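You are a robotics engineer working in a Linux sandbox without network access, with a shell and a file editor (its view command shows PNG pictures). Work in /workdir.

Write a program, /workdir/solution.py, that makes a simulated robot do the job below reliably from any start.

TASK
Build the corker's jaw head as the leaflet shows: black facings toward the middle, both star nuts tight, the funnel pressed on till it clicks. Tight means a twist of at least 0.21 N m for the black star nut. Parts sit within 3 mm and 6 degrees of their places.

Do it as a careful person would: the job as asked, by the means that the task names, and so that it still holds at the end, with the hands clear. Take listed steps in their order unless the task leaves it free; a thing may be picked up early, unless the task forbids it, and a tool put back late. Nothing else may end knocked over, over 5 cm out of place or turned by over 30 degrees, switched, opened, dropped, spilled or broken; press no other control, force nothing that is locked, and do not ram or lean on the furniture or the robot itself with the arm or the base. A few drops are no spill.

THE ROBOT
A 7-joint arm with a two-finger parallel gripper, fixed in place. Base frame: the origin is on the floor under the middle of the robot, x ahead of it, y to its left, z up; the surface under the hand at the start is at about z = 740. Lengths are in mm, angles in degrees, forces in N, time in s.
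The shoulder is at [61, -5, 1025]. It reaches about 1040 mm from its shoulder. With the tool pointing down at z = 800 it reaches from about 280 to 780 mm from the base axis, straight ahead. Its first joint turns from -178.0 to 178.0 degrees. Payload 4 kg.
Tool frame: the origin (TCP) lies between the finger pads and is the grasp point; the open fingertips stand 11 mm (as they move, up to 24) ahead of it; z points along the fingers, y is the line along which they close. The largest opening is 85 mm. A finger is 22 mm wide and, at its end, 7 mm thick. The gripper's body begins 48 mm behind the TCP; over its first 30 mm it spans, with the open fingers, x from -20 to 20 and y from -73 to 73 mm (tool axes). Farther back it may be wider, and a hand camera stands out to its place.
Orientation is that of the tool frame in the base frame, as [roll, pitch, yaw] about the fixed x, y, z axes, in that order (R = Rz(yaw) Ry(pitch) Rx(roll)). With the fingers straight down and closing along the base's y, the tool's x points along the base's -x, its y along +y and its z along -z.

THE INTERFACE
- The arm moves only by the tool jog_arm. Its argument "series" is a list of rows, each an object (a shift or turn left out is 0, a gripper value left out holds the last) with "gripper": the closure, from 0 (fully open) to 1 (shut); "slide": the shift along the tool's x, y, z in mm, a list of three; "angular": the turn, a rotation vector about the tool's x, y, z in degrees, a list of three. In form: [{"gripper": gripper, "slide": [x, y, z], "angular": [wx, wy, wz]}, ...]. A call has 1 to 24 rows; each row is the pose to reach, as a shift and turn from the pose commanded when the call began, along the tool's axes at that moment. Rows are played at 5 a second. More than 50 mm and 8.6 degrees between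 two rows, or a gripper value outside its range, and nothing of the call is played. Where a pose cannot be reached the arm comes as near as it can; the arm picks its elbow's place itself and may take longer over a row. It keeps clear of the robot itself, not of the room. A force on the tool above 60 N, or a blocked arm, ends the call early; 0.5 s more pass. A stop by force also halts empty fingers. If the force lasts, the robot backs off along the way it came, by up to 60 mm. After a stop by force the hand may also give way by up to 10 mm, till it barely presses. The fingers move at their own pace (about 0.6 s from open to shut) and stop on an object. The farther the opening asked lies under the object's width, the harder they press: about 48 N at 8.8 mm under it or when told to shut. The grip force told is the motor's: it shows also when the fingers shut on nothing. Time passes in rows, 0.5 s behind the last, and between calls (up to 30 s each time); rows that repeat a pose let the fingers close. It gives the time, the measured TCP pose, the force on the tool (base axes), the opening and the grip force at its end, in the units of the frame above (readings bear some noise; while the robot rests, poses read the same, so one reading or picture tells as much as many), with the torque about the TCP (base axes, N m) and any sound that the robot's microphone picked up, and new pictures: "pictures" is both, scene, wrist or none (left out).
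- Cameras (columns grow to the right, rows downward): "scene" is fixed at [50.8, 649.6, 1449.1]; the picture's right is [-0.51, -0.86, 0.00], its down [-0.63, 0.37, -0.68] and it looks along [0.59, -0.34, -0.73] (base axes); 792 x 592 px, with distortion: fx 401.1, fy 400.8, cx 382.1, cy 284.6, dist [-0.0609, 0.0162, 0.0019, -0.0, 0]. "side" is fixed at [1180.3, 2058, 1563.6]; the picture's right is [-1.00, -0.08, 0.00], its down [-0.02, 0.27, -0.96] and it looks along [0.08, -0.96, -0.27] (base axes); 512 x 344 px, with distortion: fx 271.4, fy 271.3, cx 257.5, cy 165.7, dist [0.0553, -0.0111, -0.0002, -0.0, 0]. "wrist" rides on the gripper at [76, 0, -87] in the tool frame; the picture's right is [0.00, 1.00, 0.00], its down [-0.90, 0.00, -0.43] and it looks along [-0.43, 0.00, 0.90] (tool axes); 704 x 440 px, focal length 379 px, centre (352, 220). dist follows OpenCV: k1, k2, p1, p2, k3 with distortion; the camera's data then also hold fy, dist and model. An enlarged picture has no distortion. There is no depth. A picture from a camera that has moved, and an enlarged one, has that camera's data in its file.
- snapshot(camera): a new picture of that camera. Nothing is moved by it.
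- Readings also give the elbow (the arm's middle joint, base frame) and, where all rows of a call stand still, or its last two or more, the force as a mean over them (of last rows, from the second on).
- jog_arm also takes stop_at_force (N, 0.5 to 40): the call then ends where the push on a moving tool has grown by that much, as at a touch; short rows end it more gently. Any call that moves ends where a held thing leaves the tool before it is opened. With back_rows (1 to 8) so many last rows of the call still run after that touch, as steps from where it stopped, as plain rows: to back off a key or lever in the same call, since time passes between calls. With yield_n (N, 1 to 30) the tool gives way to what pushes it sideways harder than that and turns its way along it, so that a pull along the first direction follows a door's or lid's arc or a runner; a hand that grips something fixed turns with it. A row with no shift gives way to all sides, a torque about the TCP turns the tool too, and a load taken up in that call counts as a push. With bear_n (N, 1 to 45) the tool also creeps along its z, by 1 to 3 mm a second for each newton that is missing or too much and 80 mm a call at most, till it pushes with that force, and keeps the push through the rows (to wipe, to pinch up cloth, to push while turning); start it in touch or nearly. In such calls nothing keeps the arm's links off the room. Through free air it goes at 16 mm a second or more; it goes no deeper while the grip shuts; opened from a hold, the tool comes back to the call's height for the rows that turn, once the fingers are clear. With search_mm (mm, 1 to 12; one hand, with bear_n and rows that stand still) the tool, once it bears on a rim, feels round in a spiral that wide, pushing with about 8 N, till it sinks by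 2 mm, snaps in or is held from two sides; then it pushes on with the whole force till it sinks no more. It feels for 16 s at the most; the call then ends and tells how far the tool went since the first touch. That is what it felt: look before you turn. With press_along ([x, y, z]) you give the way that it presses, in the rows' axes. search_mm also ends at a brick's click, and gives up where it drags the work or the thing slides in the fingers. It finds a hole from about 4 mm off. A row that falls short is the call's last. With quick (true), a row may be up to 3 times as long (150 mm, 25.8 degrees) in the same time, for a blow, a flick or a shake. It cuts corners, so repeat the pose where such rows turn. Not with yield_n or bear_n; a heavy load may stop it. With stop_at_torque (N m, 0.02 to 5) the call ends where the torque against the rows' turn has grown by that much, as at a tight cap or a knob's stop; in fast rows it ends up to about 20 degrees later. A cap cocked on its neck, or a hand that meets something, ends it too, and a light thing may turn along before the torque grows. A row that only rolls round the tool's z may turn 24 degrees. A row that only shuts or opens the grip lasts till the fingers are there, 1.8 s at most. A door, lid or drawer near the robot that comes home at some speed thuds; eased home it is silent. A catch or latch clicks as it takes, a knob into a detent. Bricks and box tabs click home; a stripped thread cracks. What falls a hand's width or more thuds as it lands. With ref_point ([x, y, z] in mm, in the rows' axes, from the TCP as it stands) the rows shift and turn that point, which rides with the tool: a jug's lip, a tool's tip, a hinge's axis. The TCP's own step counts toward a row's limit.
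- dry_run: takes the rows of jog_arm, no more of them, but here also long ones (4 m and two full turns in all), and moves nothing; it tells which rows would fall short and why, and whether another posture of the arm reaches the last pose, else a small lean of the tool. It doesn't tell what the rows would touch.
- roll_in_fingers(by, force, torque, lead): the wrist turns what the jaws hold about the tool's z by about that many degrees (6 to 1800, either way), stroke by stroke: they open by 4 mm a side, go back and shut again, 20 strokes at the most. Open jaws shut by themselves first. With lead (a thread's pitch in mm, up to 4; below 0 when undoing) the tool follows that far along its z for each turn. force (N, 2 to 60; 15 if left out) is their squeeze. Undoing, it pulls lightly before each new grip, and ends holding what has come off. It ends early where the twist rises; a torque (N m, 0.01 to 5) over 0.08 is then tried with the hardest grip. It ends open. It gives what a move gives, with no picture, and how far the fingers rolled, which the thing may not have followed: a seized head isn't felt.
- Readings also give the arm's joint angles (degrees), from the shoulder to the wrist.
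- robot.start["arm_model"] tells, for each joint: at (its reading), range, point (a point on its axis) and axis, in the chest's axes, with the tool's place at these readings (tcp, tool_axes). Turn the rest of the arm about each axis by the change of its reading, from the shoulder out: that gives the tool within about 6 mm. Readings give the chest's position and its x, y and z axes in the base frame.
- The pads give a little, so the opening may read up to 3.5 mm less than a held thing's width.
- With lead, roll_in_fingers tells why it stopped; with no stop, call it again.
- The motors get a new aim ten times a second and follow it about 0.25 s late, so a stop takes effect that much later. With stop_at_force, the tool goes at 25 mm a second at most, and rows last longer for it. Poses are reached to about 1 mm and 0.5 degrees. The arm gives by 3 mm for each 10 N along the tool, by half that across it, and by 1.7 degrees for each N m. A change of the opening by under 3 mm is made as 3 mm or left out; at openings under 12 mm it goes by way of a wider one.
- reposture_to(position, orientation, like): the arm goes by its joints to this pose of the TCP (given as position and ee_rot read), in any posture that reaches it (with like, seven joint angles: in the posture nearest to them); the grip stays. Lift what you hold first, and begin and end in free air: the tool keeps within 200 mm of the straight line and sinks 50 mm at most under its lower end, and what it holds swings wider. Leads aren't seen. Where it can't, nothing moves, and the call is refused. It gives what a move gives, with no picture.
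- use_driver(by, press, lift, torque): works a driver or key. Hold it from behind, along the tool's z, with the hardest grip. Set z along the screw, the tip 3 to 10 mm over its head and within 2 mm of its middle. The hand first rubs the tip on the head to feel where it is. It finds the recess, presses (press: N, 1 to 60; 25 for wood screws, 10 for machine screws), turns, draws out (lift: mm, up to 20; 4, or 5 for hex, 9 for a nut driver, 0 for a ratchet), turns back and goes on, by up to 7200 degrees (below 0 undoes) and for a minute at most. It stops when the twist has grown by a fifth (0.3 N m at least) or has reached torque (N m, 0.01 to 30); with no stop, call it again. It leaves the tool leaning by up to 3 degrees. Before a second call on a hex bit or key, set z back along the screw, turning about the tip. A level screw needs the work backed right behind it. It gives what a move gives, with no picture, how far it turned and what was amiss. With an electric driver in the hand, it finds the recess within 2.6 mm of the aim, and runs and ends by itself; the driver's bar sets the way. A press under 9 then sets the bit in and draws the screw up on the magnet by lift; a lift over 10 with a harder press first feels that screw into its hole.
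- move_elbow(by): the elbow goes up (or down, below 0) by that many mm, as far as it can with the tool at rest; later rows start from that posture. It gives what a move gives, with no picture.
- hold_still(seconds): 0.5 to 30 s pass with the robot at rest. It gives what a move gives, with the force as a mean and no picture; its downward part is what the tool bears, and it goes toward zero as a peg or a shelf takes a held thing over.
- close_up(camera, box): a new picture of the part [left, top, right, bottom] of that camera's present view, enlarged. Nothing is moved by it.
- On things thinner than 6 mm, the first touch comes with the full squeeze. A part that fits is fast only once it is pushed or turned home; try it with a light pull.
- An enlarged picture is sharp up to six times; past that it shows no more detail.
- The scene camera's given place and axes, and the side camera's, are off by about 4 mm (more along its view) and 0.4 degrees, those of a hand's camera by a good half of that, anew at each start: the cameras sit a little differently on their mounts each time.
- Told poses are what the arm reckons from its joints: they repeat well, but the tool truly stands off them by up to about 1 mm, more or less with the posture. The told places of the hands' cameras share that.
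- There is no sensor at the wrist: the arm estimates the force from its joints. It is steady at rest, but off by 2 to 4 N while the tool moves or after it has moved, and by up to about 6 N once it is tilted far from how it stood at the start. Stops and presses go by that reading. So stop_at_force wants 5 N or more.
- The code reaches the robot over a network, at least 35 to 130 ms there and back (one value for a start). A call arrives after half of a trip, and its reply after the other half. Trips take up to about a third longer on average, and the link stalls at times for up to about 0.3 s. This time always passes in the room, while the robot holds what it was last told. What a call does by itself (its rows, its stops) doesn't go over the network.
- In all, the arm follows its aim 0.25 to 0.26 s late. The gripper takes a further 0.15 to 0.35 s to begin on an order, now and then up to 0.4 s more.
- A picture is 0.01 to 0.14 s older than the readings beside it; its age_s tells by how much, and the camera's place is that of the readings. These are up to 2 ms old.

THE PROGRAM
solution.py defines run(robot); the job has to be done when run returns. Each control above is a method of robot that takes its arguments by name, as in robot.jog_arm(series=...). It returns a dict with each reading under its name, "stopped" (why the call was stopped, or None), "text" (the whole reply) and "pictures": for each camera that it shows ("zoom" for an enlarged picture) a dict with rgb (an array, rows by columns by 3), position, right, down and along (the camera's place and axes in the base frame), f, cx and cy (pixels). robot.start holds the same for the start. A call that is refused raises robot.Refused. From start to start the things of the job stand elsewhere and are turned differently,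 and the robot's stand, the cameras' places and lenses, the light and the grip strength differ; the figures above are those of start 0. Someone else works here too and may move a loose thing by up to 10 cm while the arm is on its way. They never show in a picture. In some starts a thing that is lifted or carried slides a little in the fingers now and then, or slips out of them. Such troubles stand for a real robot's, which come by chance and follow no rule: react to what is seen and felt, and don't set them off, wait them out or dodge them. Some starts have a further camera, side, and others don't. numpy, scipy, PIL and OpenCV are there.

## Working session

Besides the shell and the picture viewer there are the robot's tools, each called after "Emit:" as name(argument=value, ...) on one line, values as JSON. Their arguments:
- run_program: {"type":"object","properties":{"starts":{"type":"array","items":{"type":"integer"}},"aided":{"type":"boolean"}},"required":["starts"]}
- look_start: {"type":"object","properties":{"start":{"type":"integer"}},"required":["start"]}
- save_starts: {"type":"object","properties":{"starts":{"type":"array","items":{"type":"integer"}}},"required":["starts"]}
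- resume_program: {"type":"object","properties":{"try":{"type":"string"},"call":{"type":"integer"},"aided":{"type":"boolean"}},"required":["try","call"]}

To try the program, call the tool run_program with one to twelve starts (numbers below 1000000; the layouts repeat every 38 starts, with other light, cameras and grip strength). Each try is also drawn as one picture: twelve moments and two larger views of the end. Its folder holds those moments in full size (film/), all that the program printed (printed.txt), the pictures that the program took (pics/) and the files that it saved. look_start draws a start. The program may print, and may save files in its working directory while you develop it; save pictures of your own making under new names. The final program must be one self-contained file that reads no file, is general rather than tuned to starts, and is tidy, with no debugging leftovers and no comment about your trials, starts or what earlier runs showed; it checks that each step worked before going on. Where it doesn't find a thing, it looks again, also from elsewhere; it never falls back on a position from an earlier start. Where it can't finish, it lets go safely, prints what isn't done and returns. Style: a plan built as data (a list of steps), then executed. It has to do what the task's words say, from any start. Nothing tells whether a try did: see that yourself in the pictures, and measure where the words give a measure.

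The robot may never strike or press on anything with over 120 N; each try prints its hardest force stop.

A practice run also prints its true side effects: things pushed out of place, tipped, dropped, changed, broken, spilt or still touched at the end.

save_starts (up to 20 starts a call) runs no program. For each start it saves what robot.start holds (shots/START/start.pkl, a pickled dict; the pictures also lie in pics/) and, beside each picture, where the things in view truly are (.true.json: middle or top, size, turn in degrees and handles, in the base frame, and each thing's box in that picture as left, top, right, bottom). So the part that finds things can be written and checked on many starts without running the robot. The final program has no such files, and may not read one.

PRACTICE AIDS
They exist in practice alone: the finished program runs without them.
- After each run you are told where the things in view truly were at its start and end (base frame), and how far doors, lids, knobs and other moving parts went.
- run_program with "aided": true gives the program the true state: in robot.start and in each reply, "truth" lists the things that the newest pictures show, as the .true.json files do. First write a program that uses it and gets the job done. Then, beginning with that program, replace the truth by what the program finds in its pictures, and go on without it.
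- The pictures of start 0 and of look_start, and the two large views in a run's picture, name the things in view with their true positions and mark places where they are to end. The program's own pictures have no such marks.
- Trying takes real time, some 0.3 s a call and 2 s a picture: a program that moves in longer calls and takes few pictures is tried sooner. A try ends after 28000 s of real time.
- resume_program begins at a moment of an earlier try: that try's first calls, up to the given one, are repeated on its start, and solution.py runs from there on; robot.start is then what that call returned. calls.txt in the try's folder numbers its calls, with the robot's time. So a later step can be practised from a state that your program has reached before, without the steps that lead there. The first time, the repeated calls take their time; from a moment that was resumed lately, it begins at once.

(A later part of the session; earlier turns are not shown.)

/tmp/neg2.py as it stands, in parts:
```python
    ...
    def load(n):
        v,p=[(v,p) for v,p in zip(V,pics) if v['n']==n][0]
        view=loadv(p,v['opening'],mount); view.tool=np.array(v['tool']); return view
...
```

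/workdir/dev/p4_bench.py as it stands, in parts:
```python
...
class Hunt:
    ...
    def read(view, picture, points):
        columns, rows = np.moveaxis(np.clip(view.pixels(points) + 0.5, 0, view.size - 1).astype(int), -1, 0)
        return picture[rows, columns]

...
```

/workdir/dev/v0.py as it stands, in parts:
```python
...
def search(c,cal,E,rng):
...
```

```bash
cd /workdir/dev; cat p6_job.py; cat dbg.py x3.py; cat tr.sh lg.sh ev.sh t.py
```

```text
# ---------------------------------------------------------------- the plan

@dataclass(frozen=True, eq=False)
class Step:
    name: str
    kind: Kind
    seat: np.ndarray    # the part's final pose in the housing's frame
    entry: float        # how far over its seat it first meets something
    depth: float        # how far the fingertips reach down its sides
    offset: float       # where they hold it, along its x
    put: str            # the method of Builder that puts it in
    fasten: str = ""    # the method that then makes it fast


PLAN = [
    Step("outlet bush pressed into the bore", BUSH, shift(z=FLOOR - 6), 12, 5.5, 0, "put_bush", "press_bush"),
    *(Step(f"jaw {k + 1} in the pocket", JAW, turn(z=90 * k) @ shift(22.25, 9.25, FLOOR + 15) @ turn(z=-90),
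           30, 12, 9.25, "put_jaw") for k in range(4)),
    *(Step(f"spring {k + 1} in its slot", SPRING, turn(z=90 * k) @ shift(40, 9, FLOOR + 14),
           30, 10.5, 4.5, "put_spring") for k in range(4)),
    Step("cover on the studs", COVER, shift(z=DECK + 4) @ turn(z=90), 16, 7, 0, "put_cover"),
    *(Step(f"star nut {k + 1} tight", NUT, shift(0, y, LID + 8), 8, 11, 0, "put_nut", "tighten_nut")
      for k, y in enumerate((STUD, -STUD))),
    Step("funnel clicked into the cover", FUNNEL, shift(z=LID + 10), 7, 12, 0, "put_funnel", "snap_funnel"),
]

TRIES = 7
TIGHT = 0.21            # N m
# Where a part is tried, one place after the other, when it lands on a rim.
AROUND = np.array([(0, 0)] * 2 + [apply(turn(z=angle), radius * Y)[:2] for radius, angles in (
    (0.7, (0, 180, 90, 270)), (1.2, (0, 180, 60, 240, 120, 300))) for angle in angles])


# ---------------------------------------------------------------- building

class Builder:
    """Carries out the steps of the plan."""

    def __init__(self, robot):
        self.arm = Arm(robot)
        self.bench = Bench(self.arm)
        self.picker = Picker(self.arm, self.bench)

    # ---- measuring

    def seat(self, step):
        return self.bench.housing @ step.seat

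    def zoom(self, point, size):
        view = self.arm.zoom(point, size)
        view.blockers = [(thing.pose, np.array(thing.kind.half) - 0.5) for thing in self.bench.seated_things()]
        return view

    def sight(self, step):
        """Carries the part over its seat and measures it in the fingers, and the housing under it."""
        arm, bench, kind = self.arm, self.bench, step.kind
        goal = self.picker.seat_tool(step, arm.held.pose)
        clear = bench.housing[2, 3] + LID + 28 + kind.half[2] - self.seat(step)[2, 3]
        arm.travel(shift(z=step.entry + 7) @ goal, goal[2, 3] + clear)
        expected = arm.tool @ arm.held.pose
        view = self.zoom(expected[:3, 3] - 10 * Z, 200 if kind is COVER else 110)
        part = self.in_fingers(view, kind, expected)
        arm.held.pose = inv(arm.tool) @ part
        view.blockers.append((part, np.array(kind.half) + 0.5))
        bench.housing, _ = refine([view], HOUSING_EDGES, bench.housing, (1.5, 1.5, 0, 0, 0, 0.5))

    def in_fingers(self, view, kind, expected):
        """The held part's pose. It keeps its height and lean unless the picture shows that it has slid."""
        tool, yaw = view.tool, 1 if kind.period else 0
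        slid, score = refine([view], kind.edges, expected, (3, 1, 2, 0.5, 2, yaw), tool)
        if score < 0.8:
            poses = [tool @ nudged(inv(tool) @ expected, np.array([0, 0, z, 0, lean, 0]))
                     for z in (0, 4, 8) for lean in range(-24, 25, 6)]
            other, better = fit_part(view, kind, poses, 10, (4, 2, 4, 0.5, 6, yaw), tool)
            if better > score + 0.1:
                slid, score = other, better
        if score < FAIR_FIT - 0.1:
            raise Trouble(f"the {kind.name} is not seen well in the fingers")
        if abs(slid[2, 3] - expected[2, 3]) > 2.5 or norm(turn_of(slid @ inv(expected))) > 3:
            return slid
        return refine([view], kind.edges, shift(*(slid - expected)[:2, 3]) @ expected, (3, 1, 0, 0, 0, yaw), tool)[0]

    def well_held(self, step):
        """Whether the part still sits in the fingers so that they clear its neighbours."""
        pose, kind = self.arm.held.pose, step.kind
        depth = tip_reach(kind.width) - pose[2, 3] + kind.half[2]
        upright = pose[2, 2] < -np.cos(np.radians(5))
        return upright and abs(abs(pose[0, 3]) - step.offset) < 4 and -6 < depth - step.depth < 2.5

    def seated(self, step, over=0.0, yaw=None):
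        """Whether a picture, from here or with the hand at that yaw, shows the part on its seat or just over it."""
        arm, kind, seat = self.arm, step.kind, self.seat(step)
        z = seat[2, 3] + kind.half[2] + 55
        if yaw is not None or apart(arm.aim, seat) > 15:
            arm.travel(shift(*seat[:2, 3], z + 15) @ fingers_down(yaw or 0), z + 50)
        arm.rise(z)
        view = arm.zoom(seat[:3, 3], 200 if kind is COVER else 100)
        top = kind.edges[kind.edges[:, 2] > kind.half[2] - 1.5]
        poses = turnings(kind, shift(z=over / 2) @ seat, None if kind is NUT else (0,))
        pose, score = refine([view], top, sweep(view, top, poses, 2.5)[0], (3, 3, 3 + over, 0, 0, 3))
        rise, middle = pose[2, 3] - seat[2, 3], apply(pose, kind.half[2] * Z)
        place = view.on_level(view.pixels(middle), middle[2] - rise + np.clip(rise, 0, over))
        square = kind is NUT or norm(turn_of(inv(seat) @ pose)) < 5
        near = norm(place[:2] - seat[:2, 3]) < 2.8 + over / 4 and -6.5 < rise < 5.5 + over
        return near and square and score * paint_agrees(view, kind, pose) > kind.proof

    def off(self, step):
        """How far the held part stands off its seat, in the seat's axes."""
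        return apply(inv(self.seat(step)), (self.arm.tool @ self.arm.held.pose)[:3, 3])

    # ---- putting parts in

    def aim(self, step, x, y, z):
        """The tool's pose that holds the part this far off its seat, in the seat's axes."""
        seat = self.seat(step)
        return seat @ shift(x, y, z) @ inv(seat) @ self.picker.seat_tool(step, self.arm.held.pose)

    def enter(self, step, rim, aims, force=6.0, depth=2.0):
        """Taps the part down at one aim after the other until it is that deep under the rim's height."""
        for x, y in aims:
            self.arm.go(self.aim(step, x, y, rim + 2.5))
            self.arm.feel(self.aim(step, x, y, rim - depth - 0.35 * force), force, stride=1.2)
            if self.off(step)[2] < rim - depth:
                return
            self.arm.rise(self.arm.aim[2, 3] + 2.5)
        raise Trouble(f"the {step.kind.name} does not find its way in")

    def bed(self, step, x=0.0, y=0.0):
        """Slides the entered part down onto its seat and lets go."""
        if self.arm.feel(self.aim(step, x, y, -0.7), 18) > 4:
            raise Trouble(f"the {step.kind.name} sticks on its way down")
        self.arm.open_to(step.kind.width + 5)

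    def pass_jaws(self, step, x, y):
        self.arm.go(self.aim(step, x, y, step.entry + 2))
        if self.arm.feel(self.aim(step, x, y, 2.5 - FLOOR), 7) > 3:
            raise Trouble(f"the {step.kind.name} lands on a jaw")

    def put_bush(self, step):
        self.arm.go(self.aim(step, 0, 0, step.entry + 2.5))
        self.arm.feel(self.aim(step, 0, 0, step.depth + 1), 6, stride=1.2)
        for force in (12, 25):
            if self.off(step)[2] > step.entry - 3.5:
                self.arm.bear(force, search_mm=2)
        if self.off(step)[2] > step.entry - 2:
            raise Trouble("the outlet bush does not enter the bore")
        self.arm.open_to(step.kind.width + 6)

    def put_jaw(self, step):
        """A jaw passes its neighbours with room to spare, closes up to them and slides down along them."""
        others = [apply(inv(self.seat(step)), self.seat(other)[:3, 3]) for other in self.bench.built
                  if other.kind is JAW]
        ahead = any(x > 20 and y > -30 for x, y, _ in others)
        beside = any(x < 0 and y < -20 for x, y, _ in others)
        self.pass_jaws(step, -2 if ahead else 1.5, 2 if beside else -1.5)
        self.enter(step, -FLOOR, [(0.4 + more if ahead else 1.5 + more, -0.4 - more if beside else -1.5 - more)
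                                  for more in (0, 0.5, 1, 1.5)])
        self.arm.go(self.aim(step, -0.3, 0.3, 10))
        self.bed(step, -0.3, 0.3)

    def put_spring(self, step):
        self.pass_jaws(step, 2, 0)
        self.enter(step, -FLOOR, AROUND * [0.6, 1] - [0.4, 0])
        self.bed(step)

    def put_cover(self, step):
        self.enter(step, step.entry, AROUND, force=8, depth=3)
        if self.arm.feel(self.aim(step, 0, 0, -0.7), 8) > 1.7:
            self.arm.bear(15, search_mm=2)
        self.bed(step)

    def put_nut(self, step):
        """Sets the nut on its stud and runs it on by two turns."""
        self.arm.go(self.aim(step, 0, 0, step.entry + 2))
        if self.arm.feel(self.aim(step, 0, 0, 0), 6, stride=1.2) < 2:
            raise Trouble("the star nut does not meet its stud")
        self.arm.roll(by=720, force=15, torque=0.3, lead=1.25)

    def put_funnel(self, step):
        self.arm.heard = ""
        self.enter(step, step.entry, AROUND, depth=3)
        self.arm.feel(self.aim(step, 0, 0, -2), 8)
        self.arm.open_to(step.kind.width + 10)

    # ---- making parts fast

    def touch(self, step, opening):
        """Lays the fingertips on the part's top and returns how far that stands over its seated height."""
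        arm = self.arm
        top = apply(self.seat(step), step.kind.half[2] * Z)
        goal = shift(*top + tip_reach(opening) * Z) @ fingers_down(yaw_of(arm.aim))
        arm.rise(goal[2, 3] + 14)
        arm.open_to(opening)
        arm.go(shift(z=14) @ goal)
        return arm.feel(shift(z=-2.5) @ goal, 6) - 2.5

    def press(self, force):
        """Presses on from a touch and returns how far the fingers sank."""
        before = self.arm.tool[2, 3]
        return before - self.arm.bear(force, rows=10)["position"][2]

    def press_bush(self, step):
        height = self.touch(step, 0) - self.press(44)
        self.arm.rise(self.arm.aim[2, 3] + 30)
        self.arm.open_to(40)
        if height > 1.5:
            raise Trouble("the outlet bush stands proud of the floor")

    def stroke(self, start):
        """Turns the hand by 72 degrees in stages and returns the mean of the four greatest twists."""
        twists = []
        for angle in range(6, 73, 6):
            self.arm.play([start @ turn(z=angle)] * 2)
            twists.append(self.arm.reading["ft_torque"][2])
        return np.mean(sorted(twists)[-4:])

    def tighten_nut(self, step):
        """Runs the nut down, then wrenches it with the hardest grip and measures the twist that it holds."""
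        arm, kind = self.arm, step.kind
        grip = apply(self.seat(step), (kind.half[2] - step.depth + tip_reach(kind.width)) * Z)
        start = shift(*grip) @ fingers_down(40)
        if norm(arm.aim[:3, 3] - grip) > 12:
            arm.open_to(kind.width + 14)
            arm.go(shift(z=25) @ start)
            arm.feel(shift(z=2) @ start, 10)
        if not any(arm.roll(by=1800, force=15, torque=0.3, lead=1.25)["stopped"] for _ in range(5)):
            raise Trouble("the star nut turns without getting tight")
        arm.open_to(kind.width + 14)
        arm.go(start)
        idle = self.stroke(start)
        arm.go(start)
        arm.open_to(0)
        twist = self.stroke(start) - idle
        arm.open_to(kind.width + 14)
        if twist < TIGHT + 0.05:
            raise Trouble("the star nut is not tight")
        height = self.touch(step, 0)
        arm.rise(arm.aim[2, 3] + 30)
        arm.open_to(44)
        if height > 2:
            raise Trouble("the star nut is stuck over the cover")

    def snap_funnel(self, step):
        arm = self.arm
        if "snap" not in arm.heard:
            self.touch(step, 41)
            for force in (28, 45):
                if "snap" not in arm.heard:
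                    self.press(force)
            if "snap" not in arm.heard:
                arm.play([shift(z=-0.3 * force) @ arm.aim for force in (15, 30, 40, 46, 50, 53, 53)])
                arm.ease()
            arm.open_to(60)
        if "snap" not in arm.heard:
            raise Trouble("the funnel does not click")

    # ---- steps and their repair

    def prepare(self, _):
        self.bench.find_housing()
        self.bench.calibrate()
        self.bench.survey()

    def back_off(self):
        self.arm.ease()
        self.arm.rise(max(self.arm.aim[2, 3] + 30, self.bench.table + 125))

    def review(self):
        """Jaws that have been pushed off their seats count as loose parts again."""
        for step in [step for step in self.bench.built if step.kind is JAW]:
            if not self.seated(step):
                self.bench.built.remove(step)
                self.bench.hunt(JAW, self.seat(step)[:3, 3])

    def regroup(self, step, attempt):
        """After a trouble: finds out where the part is, and returns whether that is its seat."""
        arm, bench = self.arm, self.bench
        if arm.held and attempt % 2 == 0:
            self.picker.set_down()
            if step.kind is JAW:
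                self.review()
        if arm.held or arm.let_go_at is None or not bench.missing([step.kind]):
            return False
        if norm(arm.let_go_at[:2] - self.seat(step)[:2, 3]) < 25:
            if all(self.seated(step, 8 * bool(step.fasten), yaw) for yaw in (0, 90)):
                return True
        bench.find_again(step.kind, arm.let_go_at)
        return False

    def build(self, step, attempt):
        arm = self.arm
        if attempt == 0 or not self.regroup(step, attempt):
            if not arm.held:
                self.picker.fetch(step)
            self.sight(step)
            if not self.well_held(step):
                self.back_off()
                self.picker.set_down()
                raise Trouble(f"the {step.kind.name} slid in the fingers")
            getattr(self, step.put)(step)
        if step.fasten:
            getattr(self, step.fasten)(step)
        if not self.seated(step):
            raise Trouble(f"the {step.kind.name} is not seen on its seat")

    def persist(self, action):
        """Calls action(attempt) until it ends without a trouble."""
        for attempt in range(TRIES):
            try:
                if attempt:
                    self.back_off()
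                return action(attempt)
            except Trouble as trouble:
                last = trouble
        raise GiveUp(last)

    def carry_out(self, plan):
        self.persist(self.prepare)
        for _ in range(2 * len(plan)):
            if not self.undone(plan):
                return
            step, self.arm.let_go_at = self.undone(plan)[0], None
            self.persist(partial(self.build, step))
            self.bench.built.append(step)
        raise GiveUp("the jaws do not stay on their seats")

    def undone(self, plan):
        return [step for step in plan if step not in self.bench.built]

    def withdraw(self, _):
        """Sets down what is still held and takes the hand well clear."""
        self.back_off()
        if self.arm.held:
            self.picker.set_down()
        self.bench.visit(480, 0, 260, 0)


def run(robot):
    builder = Builder(robot)
    try:
        builder.carry_out(PLAN)
    except GiveUp as reason:
        left = ", ".join(step.name for step in builder.undone(PLAN))
        print(f"Stopped because {reason}. Not done: {left}.")
    try:
        builder.persist(builder.withdraw)
    except GiveUp as reason:
        print(f"The hand is not clear because {reason}.")

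# ======================= development only =======================
import json as _json, time as _time
np.set_printoptions(precision=2, suppress=True, linewidth=200)
_log = open('log.txt', 'w', buffering=1)
def _f(x):
    if isinstance(x, np.ndarray) and x.shape == (4, 4): return str(P6(x))
    if isinstance(x, (np.ndarray, float, np.floating)): return str(np.round(x, 2))
    if isinstance(x, (Kind, Step)): return x.name
    if isinstance(x, Thing): return x.kind.name + _f(x.pose)
    if isinstance(x, Grasp): return f'G{_f(x.tool)} w{x.width} o{x.opening:.0f} {x.final}'
    if isinstance(x, View): return f'v{x.n}'
    if isinstance(x, (tuple, list)): return ' '.join(map(_f, x))
    return str(x)
def L(*a): print(*map(_f, a), file=_log)
def P6(p):
    return np.r_[p[:3, 3], heading(p[:, 0]), np.degrees(np.arccos(np.clip(p[2, 2], -1, 1)))].round(1)
class _Spy:
    def __init__(s, robot): s._r = robot; s.start = robot.start; s.Refused = robot.Refused; s.n = 0; s.pic = 0
    def __getattr__(s, name):
        def call(**kw):
            r = getattr(s._r, name)(**kw); s.n += 1
            if name in ('snapshot', 'close_up'):
                s.pic += 1; s.truth = r.get('truth', []); return r
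            extra = [l for l in r['text'].split('\n') if not l.startswith(('time', 'position', 'ee_rot', 'force:', 'ft_t', 'width', 'gripper_f', 'joint', 'elbow', 'chest', 'mean force')) and 'stops so far' not in l]
            o = {k: v for k, v in kw.items() if k != 'series'}
            L('   .', s.n, name[:4], len(kw.get('series', [])), str(o or ''), str(r['position']), str(r['ee_rot']), 'F', str(r['force']), 'T', r['ft_torque'][2], 'w', r['width'], r['gripper_force'], 't', int(r['time']), 'q', str([int(q) for q in r['joint angles']]), ' | '.join(e[:120] for e in extra))
            return r
        return call
_views = []
_view_of = Arm.view_of
def view_of(self, reading, name):
    v = _view_of(self, reading, name); v.n = self.robot.n
    _views.append(dict(n=v.n, name=name, tool=v.tool.tolist(), opening=v.opening, mount=self.mount.tolist(), white=self.white.tolist(),
                       truth=[[t['name'], *t['centre'], t['yaw'], t['tilt']] for t in reading.get('truth', [])]))
    _json.dump(_views, open('views.json', 'w')); return v
Arm.view_of = view_of
_fit_part = fit_part
def fit_part(view, kind, *a):
    r = _fit_part(view, kind, *a); L('  fit', view, kind, r); return r
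_refine = refine
_loud = [0]
def refine(views, model, pose, *a, **k):
    r = _refine(views, model, pose, *a, **k)
    if model is HOUSING_EDGES: L('  housing', views[0], (r[0] - pose)[:3, 3], r[1])
    elif _loud[0]: _loud[0] -= 1; L('  ref', views[0], (r[0] - pose)[:3, 3], turn_of(r[0] @ inv(pose)), r[1])
    return r
def _trace(cls, name, after=lambda self, r, *a: r, loud=0):
    old = getattr(cls, name)
    def new(self, *a, **k):
        _loud[0] = loud
        r = old(self, *a, **k); L('  ' + name, after(self, r, *a)); return r
    setattr(cls, name, new)
_trace(Bench, 'calibrate', lambda s, r: (s.housing, s.arm.mount[:3, 3], turn_of(s.arm.mount)))
_trace(Picker, 'plan_grasp'); _trace(Picker, 'setting_place')
_trace(Builder, 'in_fingers', lambda s, r, v, k, e: ((inv(v.tool) @ r - inv(v.tool) @ e)[:3, 3], turn_of(inv(v.tool) @ r @ inv(e) @ v.tool)), 1)
_trace(Builder, 'seated', loud=1)
for _n in ('off', 'touch', 'press', 'stroke', 'regroup'): _trace(Builder, _n)
_hunt = Hunt.run
def hunt_run(self, region):
    t = _time.process_time(); r = _hunt(self, region); L('  hunt', self.kind, self.views, r, round(_time.process_time() - t))
    import pickle
    pickle.dump(dict(kind=self.kind.name, views=[v.n for v in self.views], boxes=self.boxes, twins=self.twins, region=region, result=r), open(f'hunt{self.views[0].n}.pkl', 'wb'))
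    return r
Hunt.run = hunt_run
_hinit = Hunt.__init__
def hinit(self, views, kind, boxes, twins): _hinit(self, views, kind, boxes, twins); self.twins = twins
Hunt.__init__ = hinit
_build = Builder.build
def build(self, step, attempt):
    L('STEP', step.name, attempt)
    _build(self, step, attempt)
Builder.build = build
def _trouble(self, *a):
    Exception.__init__(self, *a); L('TROUBLE', _spy[0].n, *a); print(_spy[0].n, *a)
Trouble.__init__ = _trouble
_spy = []
_run = run
def run(robot):
    t = _time.process_time(); s = _Spy(robot); _spy[:] = [s]; _run(s); L('END pics', s.pic, 'cpu', _time.process_time() - t)

# practice only: lets parts go on the way, to exercise the recovery
_sight = Builder.sight
_rng = []
def sight(self, step):
    arm, bench = self.arm, self.bench
    if not _rng: _rng.append(np.random.default_rng(int(arm.robot.start['pictures']['wrist']['rgb'].sum()))); _rng.append(set())
    rng, seen = _rng
    if step not in seen and (seen.add(step) or rng.random() < {JAW: 0.2, SPRING: 0.2, NUT: 0.4}.get(step.kind, 0.5)):
        goal = self.picker.seat_tool(step, arm.held.pose)
        z = goal[2, 3] + bench.housing[2, 3] + LID + 28 + step.kind.half[2] - self.seat(step)[2, 3]
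        arm.rise(z)
        path = arm.path(arm.raised(goal, z), 40)[:24]
        k = int(rng.integers(len(path) // 3, len(path) + 1))
        rows = [inv(arm.aim) @ p for p in (path + path[-1:] * 3)[:k + 3]][-24:]
        series = [{"gripper": arm.closure if i < len(rows) - 4 else max(0, arm.closure - 0.25), "slide": r[:3, 3].tolist(), "angular": turn_of(r).tolist()} for i, r in enumerate(rows)]
        arm.call(arm.robot.jog_arm, series=series); arm.aim = arm.tool
        arm.forget_part()
        raise Trouble(f'DROP {step.kind.name} at {apply(inv(bench.housing), arm.let_go_at).round()[:2]}')
    _sight(self, step)
Builder.sight = sight
#!/bin/bash
# context of troubles: tr.sh RUN pattern before after [width]
for d in /workdir/runs/$1*; do grep -q "TROUBLE.*$2" $d/log.txt || continue; echo "== $(basename $d)"
sed -E 's/ q \[[^]]*\]//; s/ T -?[0-9.]+//; s/ +/ /g; s/stopped in //; s/; the commanded.*//' $d/log.txt | grep -m ${6:-4} -B$3 -A$4 "TROUBLE.*$2" | cut -c1-${5:-170}; done
#!/bin/bash
# compact log: lg.sh run [from-pattern]
sed -E 's/ q \[[^]]*\]//; s/ +/ /g' runs/$1*/log.txt | awk -v p="${2:-.}" '$0~p{f=1} f' | cut -c1-${3:-260}
#!/bin/bash
# events of a run without the plain moves
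/workdir/dev/lg.sh $1 "${2:-STEP}" 420 | grep -vE '^ \. [0-9]+ jog_ [0-9]+ (\[|\{.stop_at_force)|^ housing' | sed -E 's/T -?[0-9.]+ //'
import sys,json,glob,time,os
sys.path.insert(0,'/workdir/dev')
from PIL import Image
exec(''.join(open(f'/workdir/dev/{n}').read() for n in ('p1_geometry.py','p2_view.py')))
np.set_printoptions(precision=2,suppress=True,linewidth=170)
CAM=np.eye(4); CAM[:3,:3]=np.array([[0,1,0],[-0.9032,0,-0.4293],[-0.4293,0,0.9032]]).T; CAM[:3,3]=[76.3,0,-86.6]
def loadv(path,opening=85.,mount=np.eye(4),white=np.ones(3)):
    c=json.load(open(path[:-4]+'.json')); c['rgb']=np.array(Image.open(path).convert('RGB'))
    v=View(c,np.eye(4),opening,mount,white); v.tool=v.told@inv(CAM); return v
def overlay(v,E,im=None,col=(255,0,255)):
    im=v.rgb.copy() if im is None else im
    for u in v.pixels(E[v.visible(E),:3]): cv2.circle(im,tuple(np.rint(u).astype(int)),1,col,-1)
    return im
def sheet(ims,cols,out='/workdir/pics/m.png',sc=1):
    ims=[cv2.resize(i,None,fx=sc,fy=sc,interpolation=cv2.INTER_AREA) for i in ims]
    ims+= [ims[0]*0]*(-len(ims)%cols)
    Image.fromarray(np.concatenate([np.concatenate(ims[i:i+cols],1) for i in range(0,len(ims),cols)])).save(out)
NAME={'outlet bush':BUSH,'brass corker jaw':JAW,'red jaw spring':SPRING,'jaw cover':COVER,'black star nut':NUT,'cork guide funnel':FUNNEL}
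exec(open('/workdir/dev/p3_arm.py').read()); exec(open('/workdir/dev/p4_bench.py').read())
KN={k.name:k for k in KINDS}
def views_of(run):
    run=glob.glob(f'/workdir/runs/{run}*')[0]
    V=json.load(open(run+'/views.json')); pics=sorted((p for p in glob.glob(run+'/pics/*.png') if not p.split('/')[-1].startswith('000')),key=lambda p:int(p.split('/')[-1].split('_')[0]))
    def get(n):
        v,p=[(v,p) for v,p in zip(V,pics) if v['n']==n][0]
        view=loadv(p,v['opening'],np.array(v['mount']),np.array(v.get('white',[1,1,1]))); view.truth=v.get('truth'); view.tool=np.array(v['tool']); view.path=p; return view
    return get
def P6(p):
    return np.r_[p[:3, 3], heading(p[:, 0]), np.degrees(np.arccos(np.clip(p[2, 2], -1, 1)))].round(2)
```

```bash
cd /workdir; python3 - <<'E'
import pickle,glob
for f in sorted(glob.glob('shots/*/start.pkl'),key=lambda s:int(s.split('/')[1])):
    s=pickle.load(open(f,'rb')); print(f.split('/')[1],s['position'],s['ee_rot'],s['joint angles'])
print(s['arm_model'])
E
for d in runs/02[2-4]*; do echo $(basename $d) $(grep -m1 -o 'q \[.*\]' $d/log.txt); done
```

```text
0 [525.7, -138.2, 1022.9] [180.0, 0.0, -180.0] [9.4, 28.7, 42.9, 79.2, -19.4, 79.5, -146.6]
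1 [445.8, -114.7, 1034.4] [180.0, 0.0, 179.8] [12.6, 15.4, 38.3, 93.6, -9.8, 74.4, -152.8]
2 [446.2, 104.8, 1099.9] [180.0, 0.1, 180.0] [-30.6, 25.3, -71.2, 81.5, 23.9, 89.8, 141.1]
3 [210.7, 423.2, 1085.6] [180.0, 0.0, 180.0] [72.4, 18.8, 3.1, 76.3, -1.0, 84.9, 110.6]
4 [451.0, 91.4, 1030.1] [-179.9, 0.1, -179.9] [-30.1, 25.5, -63.7, 92.0, 23.4, 77.1, 143.4]
5 [353.0, 294.6, 1017.4] [-180.0, 0.0, 180.0] [42.6, 16.4, -3.1, 92.5, 0.9, 71.1, 134.1]
6 [410.4, -208.0, 1100.1] [-180.0, 0.0, -179.9] [-4.0, 13.9, 35.6, 82.7, -8.0, 85.9, -140.6]
7 [510.1, -84.4, 992.1] [180.0, 0.0, -180.0] [18.6, 26.7, 44.7, 88.9, -19.4, 72.4, -151.0]
8 [502.0, -59.2, 1036.4] [180.0, 0.1, 179.9] [15.5, 21.0, 33.8, 85.3, -11.8, 77.2, -161.0]
9 [526.8, 134.3, 1005.3] [179.9, 0.0, -180.0] [-11.8, 33.6, -48.0, 79.3, 24.9, 77.9, 143.5]
10 [396.0, 233.8, 1099.9] [180.0, 0.0, 179.9] [15.5, 15.0, -25.9, 80.8, 6.5, 85.7, 138.8]
11 [321.7, 310.9, 1044.0] [179.9, 0.1, -179.9] [44.9, 14.3, -6.3, 90.5, 1.6, 75.3, 128.7]
12 [464.0, -282.6, 1062.0] [180.0, 0.0, 180.0] [-17.4, 26.6, 29.9, 71.5, -13.0, 85.1, -134.3]
13 [448.7, 97.6, 1031.4] [-180.0, -0.1, -179.9] [-29.2, 25.5, -63.6, 91.8, 23.2, 77.5, 142.8]
14 [469.9, 273.2, 1053.2] [-180.0, 0.0, 179.9] [24.3, 26.5, -15.4, 71.8, 6.8, 82.5, 140.9]
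15 [382.6, 327.4, 1011.3] [-179.9, -0.1, -179.9] [39.9, 22.8, -7.9, 84.6, 3.2, 72.9, 132.0]
16 [448.1, 105.7, 1100.3] [179.9, 0.2, -180.0] [-29.8, 24.7, -69.5, 81.2, 23.1, 89.5, 142.0]
17 [450.8, -91.4, 1081.0] [180.0, 0.1, 180.0] [0.7, 12.3, 17.9, 86.4, -3.8, 81.8, -162.6]
18 [309.4, 340.3, 1030.0] [180.0, 0.0, -180.0] [52.4, 16.6, -1.7, 89.8, 0.5, 73.6, 125.9]
19 [475.3, 262.6, 1065.3] [-180.0, -0.1, -180.0] [21.6, 26.4, -18.0, 70.0, 7.9, 84.9, 141.4]
{'at': [21.56, 26.43, -18.02, 69.97, 7.94, 84.86, 141.45], 'range': [[-175.0, 175.0], [-126.0, 126.0], [-175.0, 175.0], [2.0, 145.0], [-175.0, 175.0], [-117.0, 117.0], [-175.0, 175.0]], 'point': [[60.0, 0.0, -128.4], [62.0, -5.0, 0.0], [151.4, 23.5, 188.4], [234.6, 62.9, 377.7], [393.1, 197.2, 359.6], [475.6, 263.0, 349.9], [475.3, 263.0, 182.5]], 'axis': [[0.0, 0.0, 1.0], [-0.3674, 0.9301, 0.0], [-0.414, -0.1635, -0.8955], [-0.6071, 0.7826, 0.1377], [-0.7791, -0.6203, 0.091], [-0.6229, 0.7823, 0.0002], [0.0012, 0.0007, 1.0]], 'slides': [False, False, False, False, False, False, False], 'tcp': [475.1, 262.9, 40.4], 'tool_axes': [[-1.0, 0.0004, 0.0012], [0.0004, 1.0, -0.0007], [-0.0012, -0.0007, -1.0]]}
022_start0 q [7, 25, -2, 75, 1, 69, -1]
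022_start1 q [5, 25, -5, 75, 3, 70, -2]
022_start13 q [0, 26, -15, 75, 8, 70, -6]
022_start15 q [29, 26, 34, 76, -17, 71, 12]
022_start16 q [-4, 26, -21, 74, 11, 70, -9]
022_start17 q [-4, 26, -22, 74, 11, 70, -9]
022_start18 q [33, 27, 40, 76, -20, 72, 15]
022_start19 q [22, 25, 21, 76, -10, 70, 6]
022_start2 q [-4, 26, -22, 74, 11, 70, -9]
022_start3 q [36, 29, 47, 76, -24, 73, 17]
022_start44 q [-1, 26, -16, 74, 8, 70, -7]
022_start50 q [-4, 26, -21, 75, 11, 70, -9]
023_start13 q [0, 25, -15, 75, 8, 69, -6]
023_start16 q [-4, 26, -21, 74, 11, 70, -9]
023_start18 q [33, 27, 40, 76, -20, 72, 15]
023_start38 q [-2, 26, -18, 74, 9, 70, -8]
023_start39 q [-9, 28, -30, 74, 16, 71, -12]
023_start40 q [33, 27, 41, 76, -20, 72, 15]
023_start41 q [25, 25, 27, 76, -13, 70, 9]
023_start42 q [30, 26, 35, 76, -18, 71, 13]
024_start18 q [33, 27, 40, 76, -20, 72, 15]
024_start39 q [-9, 28, -30, 74, 16, 71, -12]
024_start40 q [33, 27, 41, 76, -20, 72, 15]
024_start42 q [30, 26, 35, 76, -18, 71, 13]
024_start43 q [-2, 26, -18, 74, 9, 70, -8]
024_start45 q [12, 25, 6, 75, -2, 69, 1]
024_start46 q [160, -29, 136, 76, 22, 71, -15]
024_start47 q [34, 28, 43, 76, -22, 72, 16]
```

```bash
cd /workdir; python3 - <<'E'
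import glob,re,numpy as np
for d in sorted(glob.glob('runs/02[2-4]*')):
    Q=np.array([[int(x) for x in m.split(',')] for m in re.findall(r' q \[([^\]]*)\]',open(d+'/log.txt').read())])
    print(d[5:],Q.min(0),Q.max(0))
E
```

```text
022_start0 [ -34   17  -49    6  -44   21 -166] [ 35  76  52 122  43  97 152]
022_start1 [ -22   17  -44    8  -38   27 -165] [ 48  81  46 116  36  92 144]
022_start13 [ -50   17  -82    1  -55   34 -133] [ 88  90  80 111  67  94 133]
022_start15 [ -13   17  -14   23  -41   24 -167] [ 64  74  52 122  10  88 165]
022_start16 [ -43   20  -78   38   -6   40 -122] [ 25  81   7  98  46  97 143]
022_start17 [ -46   17  -61   25  -43   25 -168] [ 39  70  50 118  48  87 136]
022_start18 [ -45   16  -76   45  -44   28 -130] [ 66  63  59 115  56  78 162]
022_start19 [ -28   17  -26    8  -39   23 -166] [ 46  76  46 102  20  92 159]
022_start2 [ -34   17  -58   23  -39   45 -171] [ 36  73  46  94  47  83 141]
022_start3 [ -25   17  -10    1  -61    5 -161] [ 74  88  66 110   9  91 171]
022_start44 [ -33   18  -54   14  -39   31 -165] [ 37  75  45 111  44  88 139]
022_start50 [ -46   17  -61   22  -44   20 -166] [ 35  72  52 130  47  85 142]
023_start13 [ -32   17  -57    8  -52   15 -169] [ 69  76  60 111  44  87 146]
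023_start16 [ -82   17  -81   16  -39   34 -169] [ 63  89  46 105  47  93 143]
023_start18 [-18  17 -11  55 -44  -1 -94] [ 73  62  59 114   7  78 161]
023_start38 [ -66   16  -58    5  -43   22 -167] [ 54  82  52 122  49  97 148]
023_start39 [ -56   21  -64   16  -36   29 -122] [ 44  85  83 116  58  93 140]
023_start40 [  -8   19  -12    1  -85   52 -153] [ 54  78 103  96   9 117 169]
023_start41 [-20  19 -20   1 -77  30 -89] [108  88  99 114  15 101 166]
023_start42 [ -33   17  -20   62  -47   23 -143] [ 46  55  56 127  16  77 168]
024_start18 [   5   19  -26   15  -44 -117 -175] [105  96 131 116 127  87 162]
024_start39 [ -53   16  -68    6  -38  -21 -165] [ 61  82  44 116  54  93 139]
024_start40 [ -20   17  -31   25  -53   10 -166] [ 76  83  62 120  27  95 169]
024_start42 [ -91   17  -58   38  -61  -35 -166] [ 46  82  71 127  43  94 168]
024_start43 [ -46   17  -58   26  -43   21 -166] [ 42  71  53 127  44  87 144]
024_start45 [ -62   18  -59    1  -85   15 -117] [ 71  81  48 119  36  98 139]
024_start46 [ 127  -77   82   68   22   61 -144] [175 -29 137  96  77  99 111]
024_start47 [  -7   16  -17   12  -54   21 -169] [ 75  82  61 126  29  93 163]
```

Emit:
save_starts(starts=[46,48,49,51,52,53,54,55,56,57,76,77,78,79,80,81,82,83,84,85])

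```text
shots/46: start.pkl, pics/000_scene.true.json, pics/000_wrist.true.json, pics/000_side.true.json
shots/48: start.pkl, pics/000_scene.true.json, pics/000_wrist.true.json, pics/000_side.true.json
shots/49: start.pkl, pics/000_scene.true.json, pics/000_wrist.true.json, pics/000_side.true.json
shots/51: start.pkl, pics/000_scene.true.json, pics/000_wrist.true.json, pics/000_side.true.json
shots/52: start.pkl, pics/000_scene.true.json, pics/000_wrist.true.json, pics/000_side.true.json
shots/53: start.pkl, pics/000_scene.true.json, pics/000_wrist.true.json, pics/000_side.true.json
shots/54: start.pkl, pics/000_scene.true.json, pics/000_wrist.true.json, pics/000_side.true.json
shots/55: start.pkl, pics/000_scene.true.json, pics/000_wrist.true.json, pics/000_side.true.json
shots/56: start.pkl, pics/000_scene.true.json, pics/000_wrist.true.json, pics/000_side.true.json
shots/57: start.pkl, pics/000_scene.true.json, pics/000_wrist.true.json, pics/000_side.true.json
shots/76: start.pkl, pics/000_scene.true.json, pics/000_wrist.true.json, pics/000_side.true.json
shots/77: start.pkl, pics/000_scene.true.json, pics/000_wrist.true.json, pics/000_side.true.json
shots/78: start.pkl, pics/000_scene.true.json, pics/000_wrist.true.json, pics/000_side.true.json
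shots/79: start.pkl, pics/000_scene.true.json, pics/000_wrist.true.json, pics/000_side.true.json
shots/80: start.pkl, pics/000_scene.true.json, pics/000_wrist.true.json, pics/000_side.true.json
shots/81: start.pkl, pics/000_scene.true.json, pics/000_wrist.true.json, pics/000_side.true.json
shots/82: start.pkl, pics/000_scene.true.json, pics/000_wrist.true.json, pics/000_side.true.json
shots/83: start.pkl, pics/000_scene.true.json, pics/000_wrist.true.json, pics/000_side.true.json
shots/84: start.pkl, pics/000_scene.true.json, pics/000_wrist.true.json, pics/000_side.true.json
shots/85: start.pkl, pics/000_scene.true.json, pics/000_wrist.true.json, pics/000_side.true.json
```

```bash
cd /workdir; python3 - <<'E'
import pickle,glob
for f in sorted(glob.glob('shots/*/start.pkl'),key=lambda s:int(s.split('/')[1])):
    if int(f.split('/')[1])<40: continue
    s=pickle.load(open(f,'rb')); print(f.split('/')[1],s['position'],s['ee_rot'],s['joint angles'])
E
head -c 1500 runs/024_start46/log.txt
```

```text
46 [455.1, -68.7, 1057.5] [-180.0, 0.1, 179.9] [117.4, -44.9, 79.6, 91.2, 44.4, 96.4, 144.2]
48 [393.8, -238.3, 1100.1] [-179.9, 0.0, -180.0] [-18.1, 13.4, 23.2, 82.0, -5.2, 85.6, -138.9]
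49 [481.3, 252.0, 997.9] [-180.0, 0.0, -180.0] [17.2, 28.8, -22.1, 79.6, 10.9, 73.7, 140.1]
51 [353.9, 293.7, 997.5] [179.9, 0.1, 179.9] [42.5, 17.3, -3.0, 95.1, 1.0, 67.5, 134.2]
52 [278.7, 365.7, 1087.2] [180.0, 0.0, 180.0] [59.6, 15.6, 0.9, 80.5, -0.3, 83.9, 121.3]
53 [496.7, -139.8, 1010.6] [180.0, 0.0, 179.9] [10.6, 25.5, 43.4, 86.5, -17.8, 75.1, -145.5]
54 [463.5, 283.3, 1017.4] [180.0, 0.0, 179.9] [26.5, 27.3, -13.8, 76.8, 6.5, 76.5, 139.7]
55 [453.9, 114.8, 990.2] [179.9, 0.0, 179.9] [-18.4, 24.2, -49.1, 95.8, 19.4, 68.9, 144.7]
56 [451.2, 22.8, 1098.9] [180.0, 0.1, 180.0] [-46.8, 33.3, -87.9, 83.1, 33.5, 94.5, 142.3]
57 [353.7, 293.7, 1069.6] [-180.0, 0.0, 179.9] [42.4, 14.6, -3.3, 85.1, 0.9, 80.3, 134.2]
76 [481.4, -251.7, 1025.0] [-180.0, 0.0, -180.0] [-10.3, 27.8, 34.0, 77.6, -15.4, 79.1, -136.0]
77 [525.5, 137.0, 1087.6] [180.0, 0.0, -180.0] [-7.1, 29.4, -42.6, 67.1, 19.4, 90.3, 148.6]
78 [292.4, 354.7, 1003.7] [180.0, 0.0, 180.0] [53.9, 18.2, -3.6, 92.7, 1.2, 69.2, 122.2]
79 [458.8, 38.8, 1031.0] [179.9, 0.0, 179.9] [-36.6, 24.1, -60.8, 92.0, 21.5, 76.6, 152.9]
80 [472.1, -91.7, 1008.9] [180.0, 0.1, -179.9] [18.7, 20.3, 43.6, 93.7, -14.6, 71.8, -152.2]
81 [526.1, 135.4, 993.2] [180.0, 0.0, -180.0] [-12.7, 34.9, -50.1, 80.8, 26.8, 76.6, 141.6]
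82 [453.8, -69.0, 1045.0] [180.0, -0.1, -179.9] [117.6, -46.4, 79.3, 93.0, 45.6, 95.7, 142.9]
83 [451.5, 88.1, 1099.7] [180.0, 0.0, 179.9] [-32.2, 24.4, -68.8, 81.4, 22.6, 89.3, 144.9]
84 [486.3, 31.8, 1044.8] [179.9, 0.0, -180.0] [-35.7, 28.9, -63.6, 85.2, 25.8, 81.9, 151.4]
85 [373.9, 318.1, 1035.7] [-180.0, 0.0, 179.9] [44.7, 19.7, -0.7, 84.3, 0.2, 76.0, 134.5]
   . 1 jog_ 22  [593.8, 83.8, 1044.9] [180.0, -10.2, 8.0] F [0.4, -2.0, -0.7] T 0.13 w 85.3 0.0 t 5 q [160, -29, 136, 76, 22, 71, -15] 
   . 3 jog_ 4  [575.7, 201.2, 965.0] [179.9, 0.0, 19.2] F [1.9, -0.3, -0.8] T 0.02 w 85.3 0.1 t 6 q [174, -44, 130, 70, 32, 79, -23] 
  housing v4 [-0.39 -0.16 -0.72] 0.96
   . 5 jog_ 1  [576.0, 201.1, 964.9] [-180.0, 0.0, 19.1] F [1.5, 0.4, -0.2] T -0.01 w 0.0 30.5 t 9 q [174, -44, 130, 70, 32, 79, -22] 
   . 6 jog_ 3  [615.2, 151.7, 890.2] [-180.0, 0.3, 0.2] F [0.1, 0.4, -1.4] T -0.05 w 0.0 30.1 t 10 q [171, -50, 135, 71, 34, 71, -36] 
   . 7 jog_ 2  [614.7, 151.3, 812.1] [-180.0, 0.1, -0.1] F [0.5, -0.2, -0.4] T 0.02 w 0.0 30.3 t 11 q [171, -55, 137, 77, 38, 62, -40] 
   . 8 jog_ 11 {'stop_at_force': 6} [615.0, 151.7, 799.0] [-180.0, 0.1, -0.1] F [-0.3, -0.5, 0.8] T -0.01 w 0.0 30.1 t 14 q [171, -57, 135, 77, 42, 61, -42] stopped in row 9: the force on the tool changed by as much as was asked; the commanded pose now lies on the row's line, 
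   . 9 jog_ 3  [614.6, 151.1, 865.8] [-179.9, 0.0, -0.2] F [1.5, -0.2, -2.0] T 0.13 w 0.0 30.5 t 15 q [169, -53, 131, 74, 39, 69, -40] 
   . 10 jog_ 1  [614.5, 151.7, 864.7] [-179.9, 0.0, -0.1] F [1.5, -0.4, -1.9] T 0.09 w 85.3 0.0 t 17 q [169, -53, 131, 74, 39, 69, -40] 
   . 11 jog_ 2  [570.5, 141.2, 864.4] [-179.9, -0.1, -0.1] F [1.7, 0.3, -1.9] T 0.07 w 85.3 0.1 t 18 q [166, -48, 131, 85, 38, 63, -43] 
   . 13 jog_ 12  [570.4, 201.6, 865.0] [-179.9, -0.3, -90.1] F [1.5, -0.7, -1.1] T 0.15 w 85.3 0.1
```

```bash
cd /workdir; python3 - <<'E'
import glob,re,numpy as np
def show(run,cond,b=4,a=8):
    L=[l for l in open(glob.glob(f'runs/{run}*')[0]+'/log.txt') if ' q [' in l]
    Q=[[int(x) for x in re.search(r' q \[([^\]]*)\]',l).group(1).split(',')] for l in L]
    i=next(i for i,q in enumerate(Q) if cond(q))
    print(run)
    for l,q in list(zip(L,Q))[i-b:i+a]: print(l.split()[1], re.findall(r'\[[^\]]*\]',l)[:2],q)
show('024_start18',lambda q:q[5]<8,3,9)
show('024_start42',lambda q:q[5]<0,3,6)
show('024_start39',lambda q:q[5]<0,3,6)
E
```

```text
024_start18
84 ['[495.4, 522.5, 890.2]', '[179.9, -37.5, 138.1]'] [28, 69, -26, 31, -12, 87, 99]
85 ['[438.1, 487.3, 929.9]', '[179.9, -11.5, 48.0]'] [60, 39, 14, 73, -9, 56, 2]
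86 ['[438.4, 487.1, 929.8]', '[179.9, -11.5, 48.0]'] [60, 39, 14, 73, -9, 56, 2]
89 ['[491.4, 506.6, 865.4]', '[-179.8, -50.1, 50.3]'] [41, 42, -10, 109, -10, -22, 15]
90 ['[491.0, 506.5, 810.3]', '[-179.8, -50.1, 50.3]'] [41, 49, -11, 110, -8, -29, 14]
92 ['[491.1, 506.3, 809.9]', '[-179.7, -50.0, 50.7]'] [40, 49, -11, 110, -7, -29, 14]
93 ['[491.5, 506.0, 765.2]', '[-179.8, -50.0, 50.7]'] [40, 55, -11, 109, -5, -34, 14]
94 ['[491.5, 506.0, 765.2]', '[-179.8, -50.0, 50.7]'] [40, 55, -11, 109, -5, -34, 14]
95 ['[490.7, 506.4, 824.8]', '[-179.8, -50.0, 50.8]'] [40, 47, -11, 110, -7, -27, 14]
96 ['[490.7, 506.9, 856.0]', '[-179.8, -50.0, 50.8]'] [41, 43, -11, 109, -8, -23, 15]
97 ['[490.7, 527.3, 857.4]', '[179.8, 40.0, 135.8]'] [73, 88, 131, 17, 91, -109, -92]
98 ['[490.3, 526.6, 781.0]', '[-179.9, 40.2, 135.9]'] [74, 95, 129, 20, 90, -104, -95]
024_start42
460 ['[588.4, -210.6, 890.0]', '[179.9, -0.2, -7.5]'] [-20, 42, 2, 73, -2, 64, 15]
461 ['[559.2, -200.8, 929.3]', '[179.9, 0.0, -19.8]'] [-18, 36, 5, 77, -3, 66, 5]
462 ['[559.3, -200.9, 929.5]', '[179.9, -0.2, -19.8]'] [-18, 36, 5, 77, -3, 66, 5]
465 ['[549.1, -221.8, 864.5]', '[-179.9, -50.0, 0.1]'] [-75, 48, -49, 126, 3, -19, 46]
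466 ['[550.1, -222.3, 808.9]', '[-179.7, -50.0, 0.0]'] [-72, 57, -44, 126, 6, -27, 49]
468 ['[549.8, -222.4, 809.2]', '[179.6, -50.3, -1.4]'] [-71, 57, -44, 127, 4, -30, 48]
469 ['[549.4, -221.6, 764.1]', '[-179.7, -49.9, -2.0]'] [-70, 64, -41, 126, 6, -35, 51]
470 ['[549.4, -221.6, 764.2]', '[-179.7, -49.9, -2.0]'] [-70, 64, -41, 126, 6, -35, 51]
471 ['[531.9, -278.6, 856.0]', '[180.0, 40.0, -115.9]'] [-34, 56, 32, 71, -58, 90, -38]
024_start39
488 ['[449.6, -23.9, 960.7]', '[180.0, 0.2, -3.3]'] [0, 16, 4, 103, -1, 60, 1]
490 ['[385.6, 231.5, 960.1]', '[179.8, 0.3, 30.9]'] [26, 18, -11, 101, 4, 60, -8]
492 ['[638.3, -62.2, 931.0]', '[179.9, -7.7, -5.4]'] [-3, 36, 4, 76, -3, 59, 3]
499 ['[670.7, -78.6, 865.2]', '[-179.9, -40.1, 0.1]'] [-21, 37, -14, 110, -5, -6, 18]
500 ['[672.0, -78.9, 811.0]', '[-179.9, -40.2, 0.1]'] [-21, 44, -15, 111, -4, -14, 18]
502 ['[672.0, -77.7, 810.7]', '[-179.9, -40.2, -1.7]'] [-19, 44, -12, 111, -6, -15, 18]
503 ['[671.2, -77.4, 766.2]', '[-179.9, -40.1, -1.7]'] [-19, 50, -13, 111, -5, -21, 18]
504 ['[671.1, -77.4, 766.2]', '[-179.9, -40.1, -1.7]'] [-19, 50, -13, 112, -5, -21, 18]
505 ['[671.2, -77.6, 826.2]', '[-179.9, -40.1, -1.7]'] [-18, 41, -12, 111, -6, -12, 17]
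```

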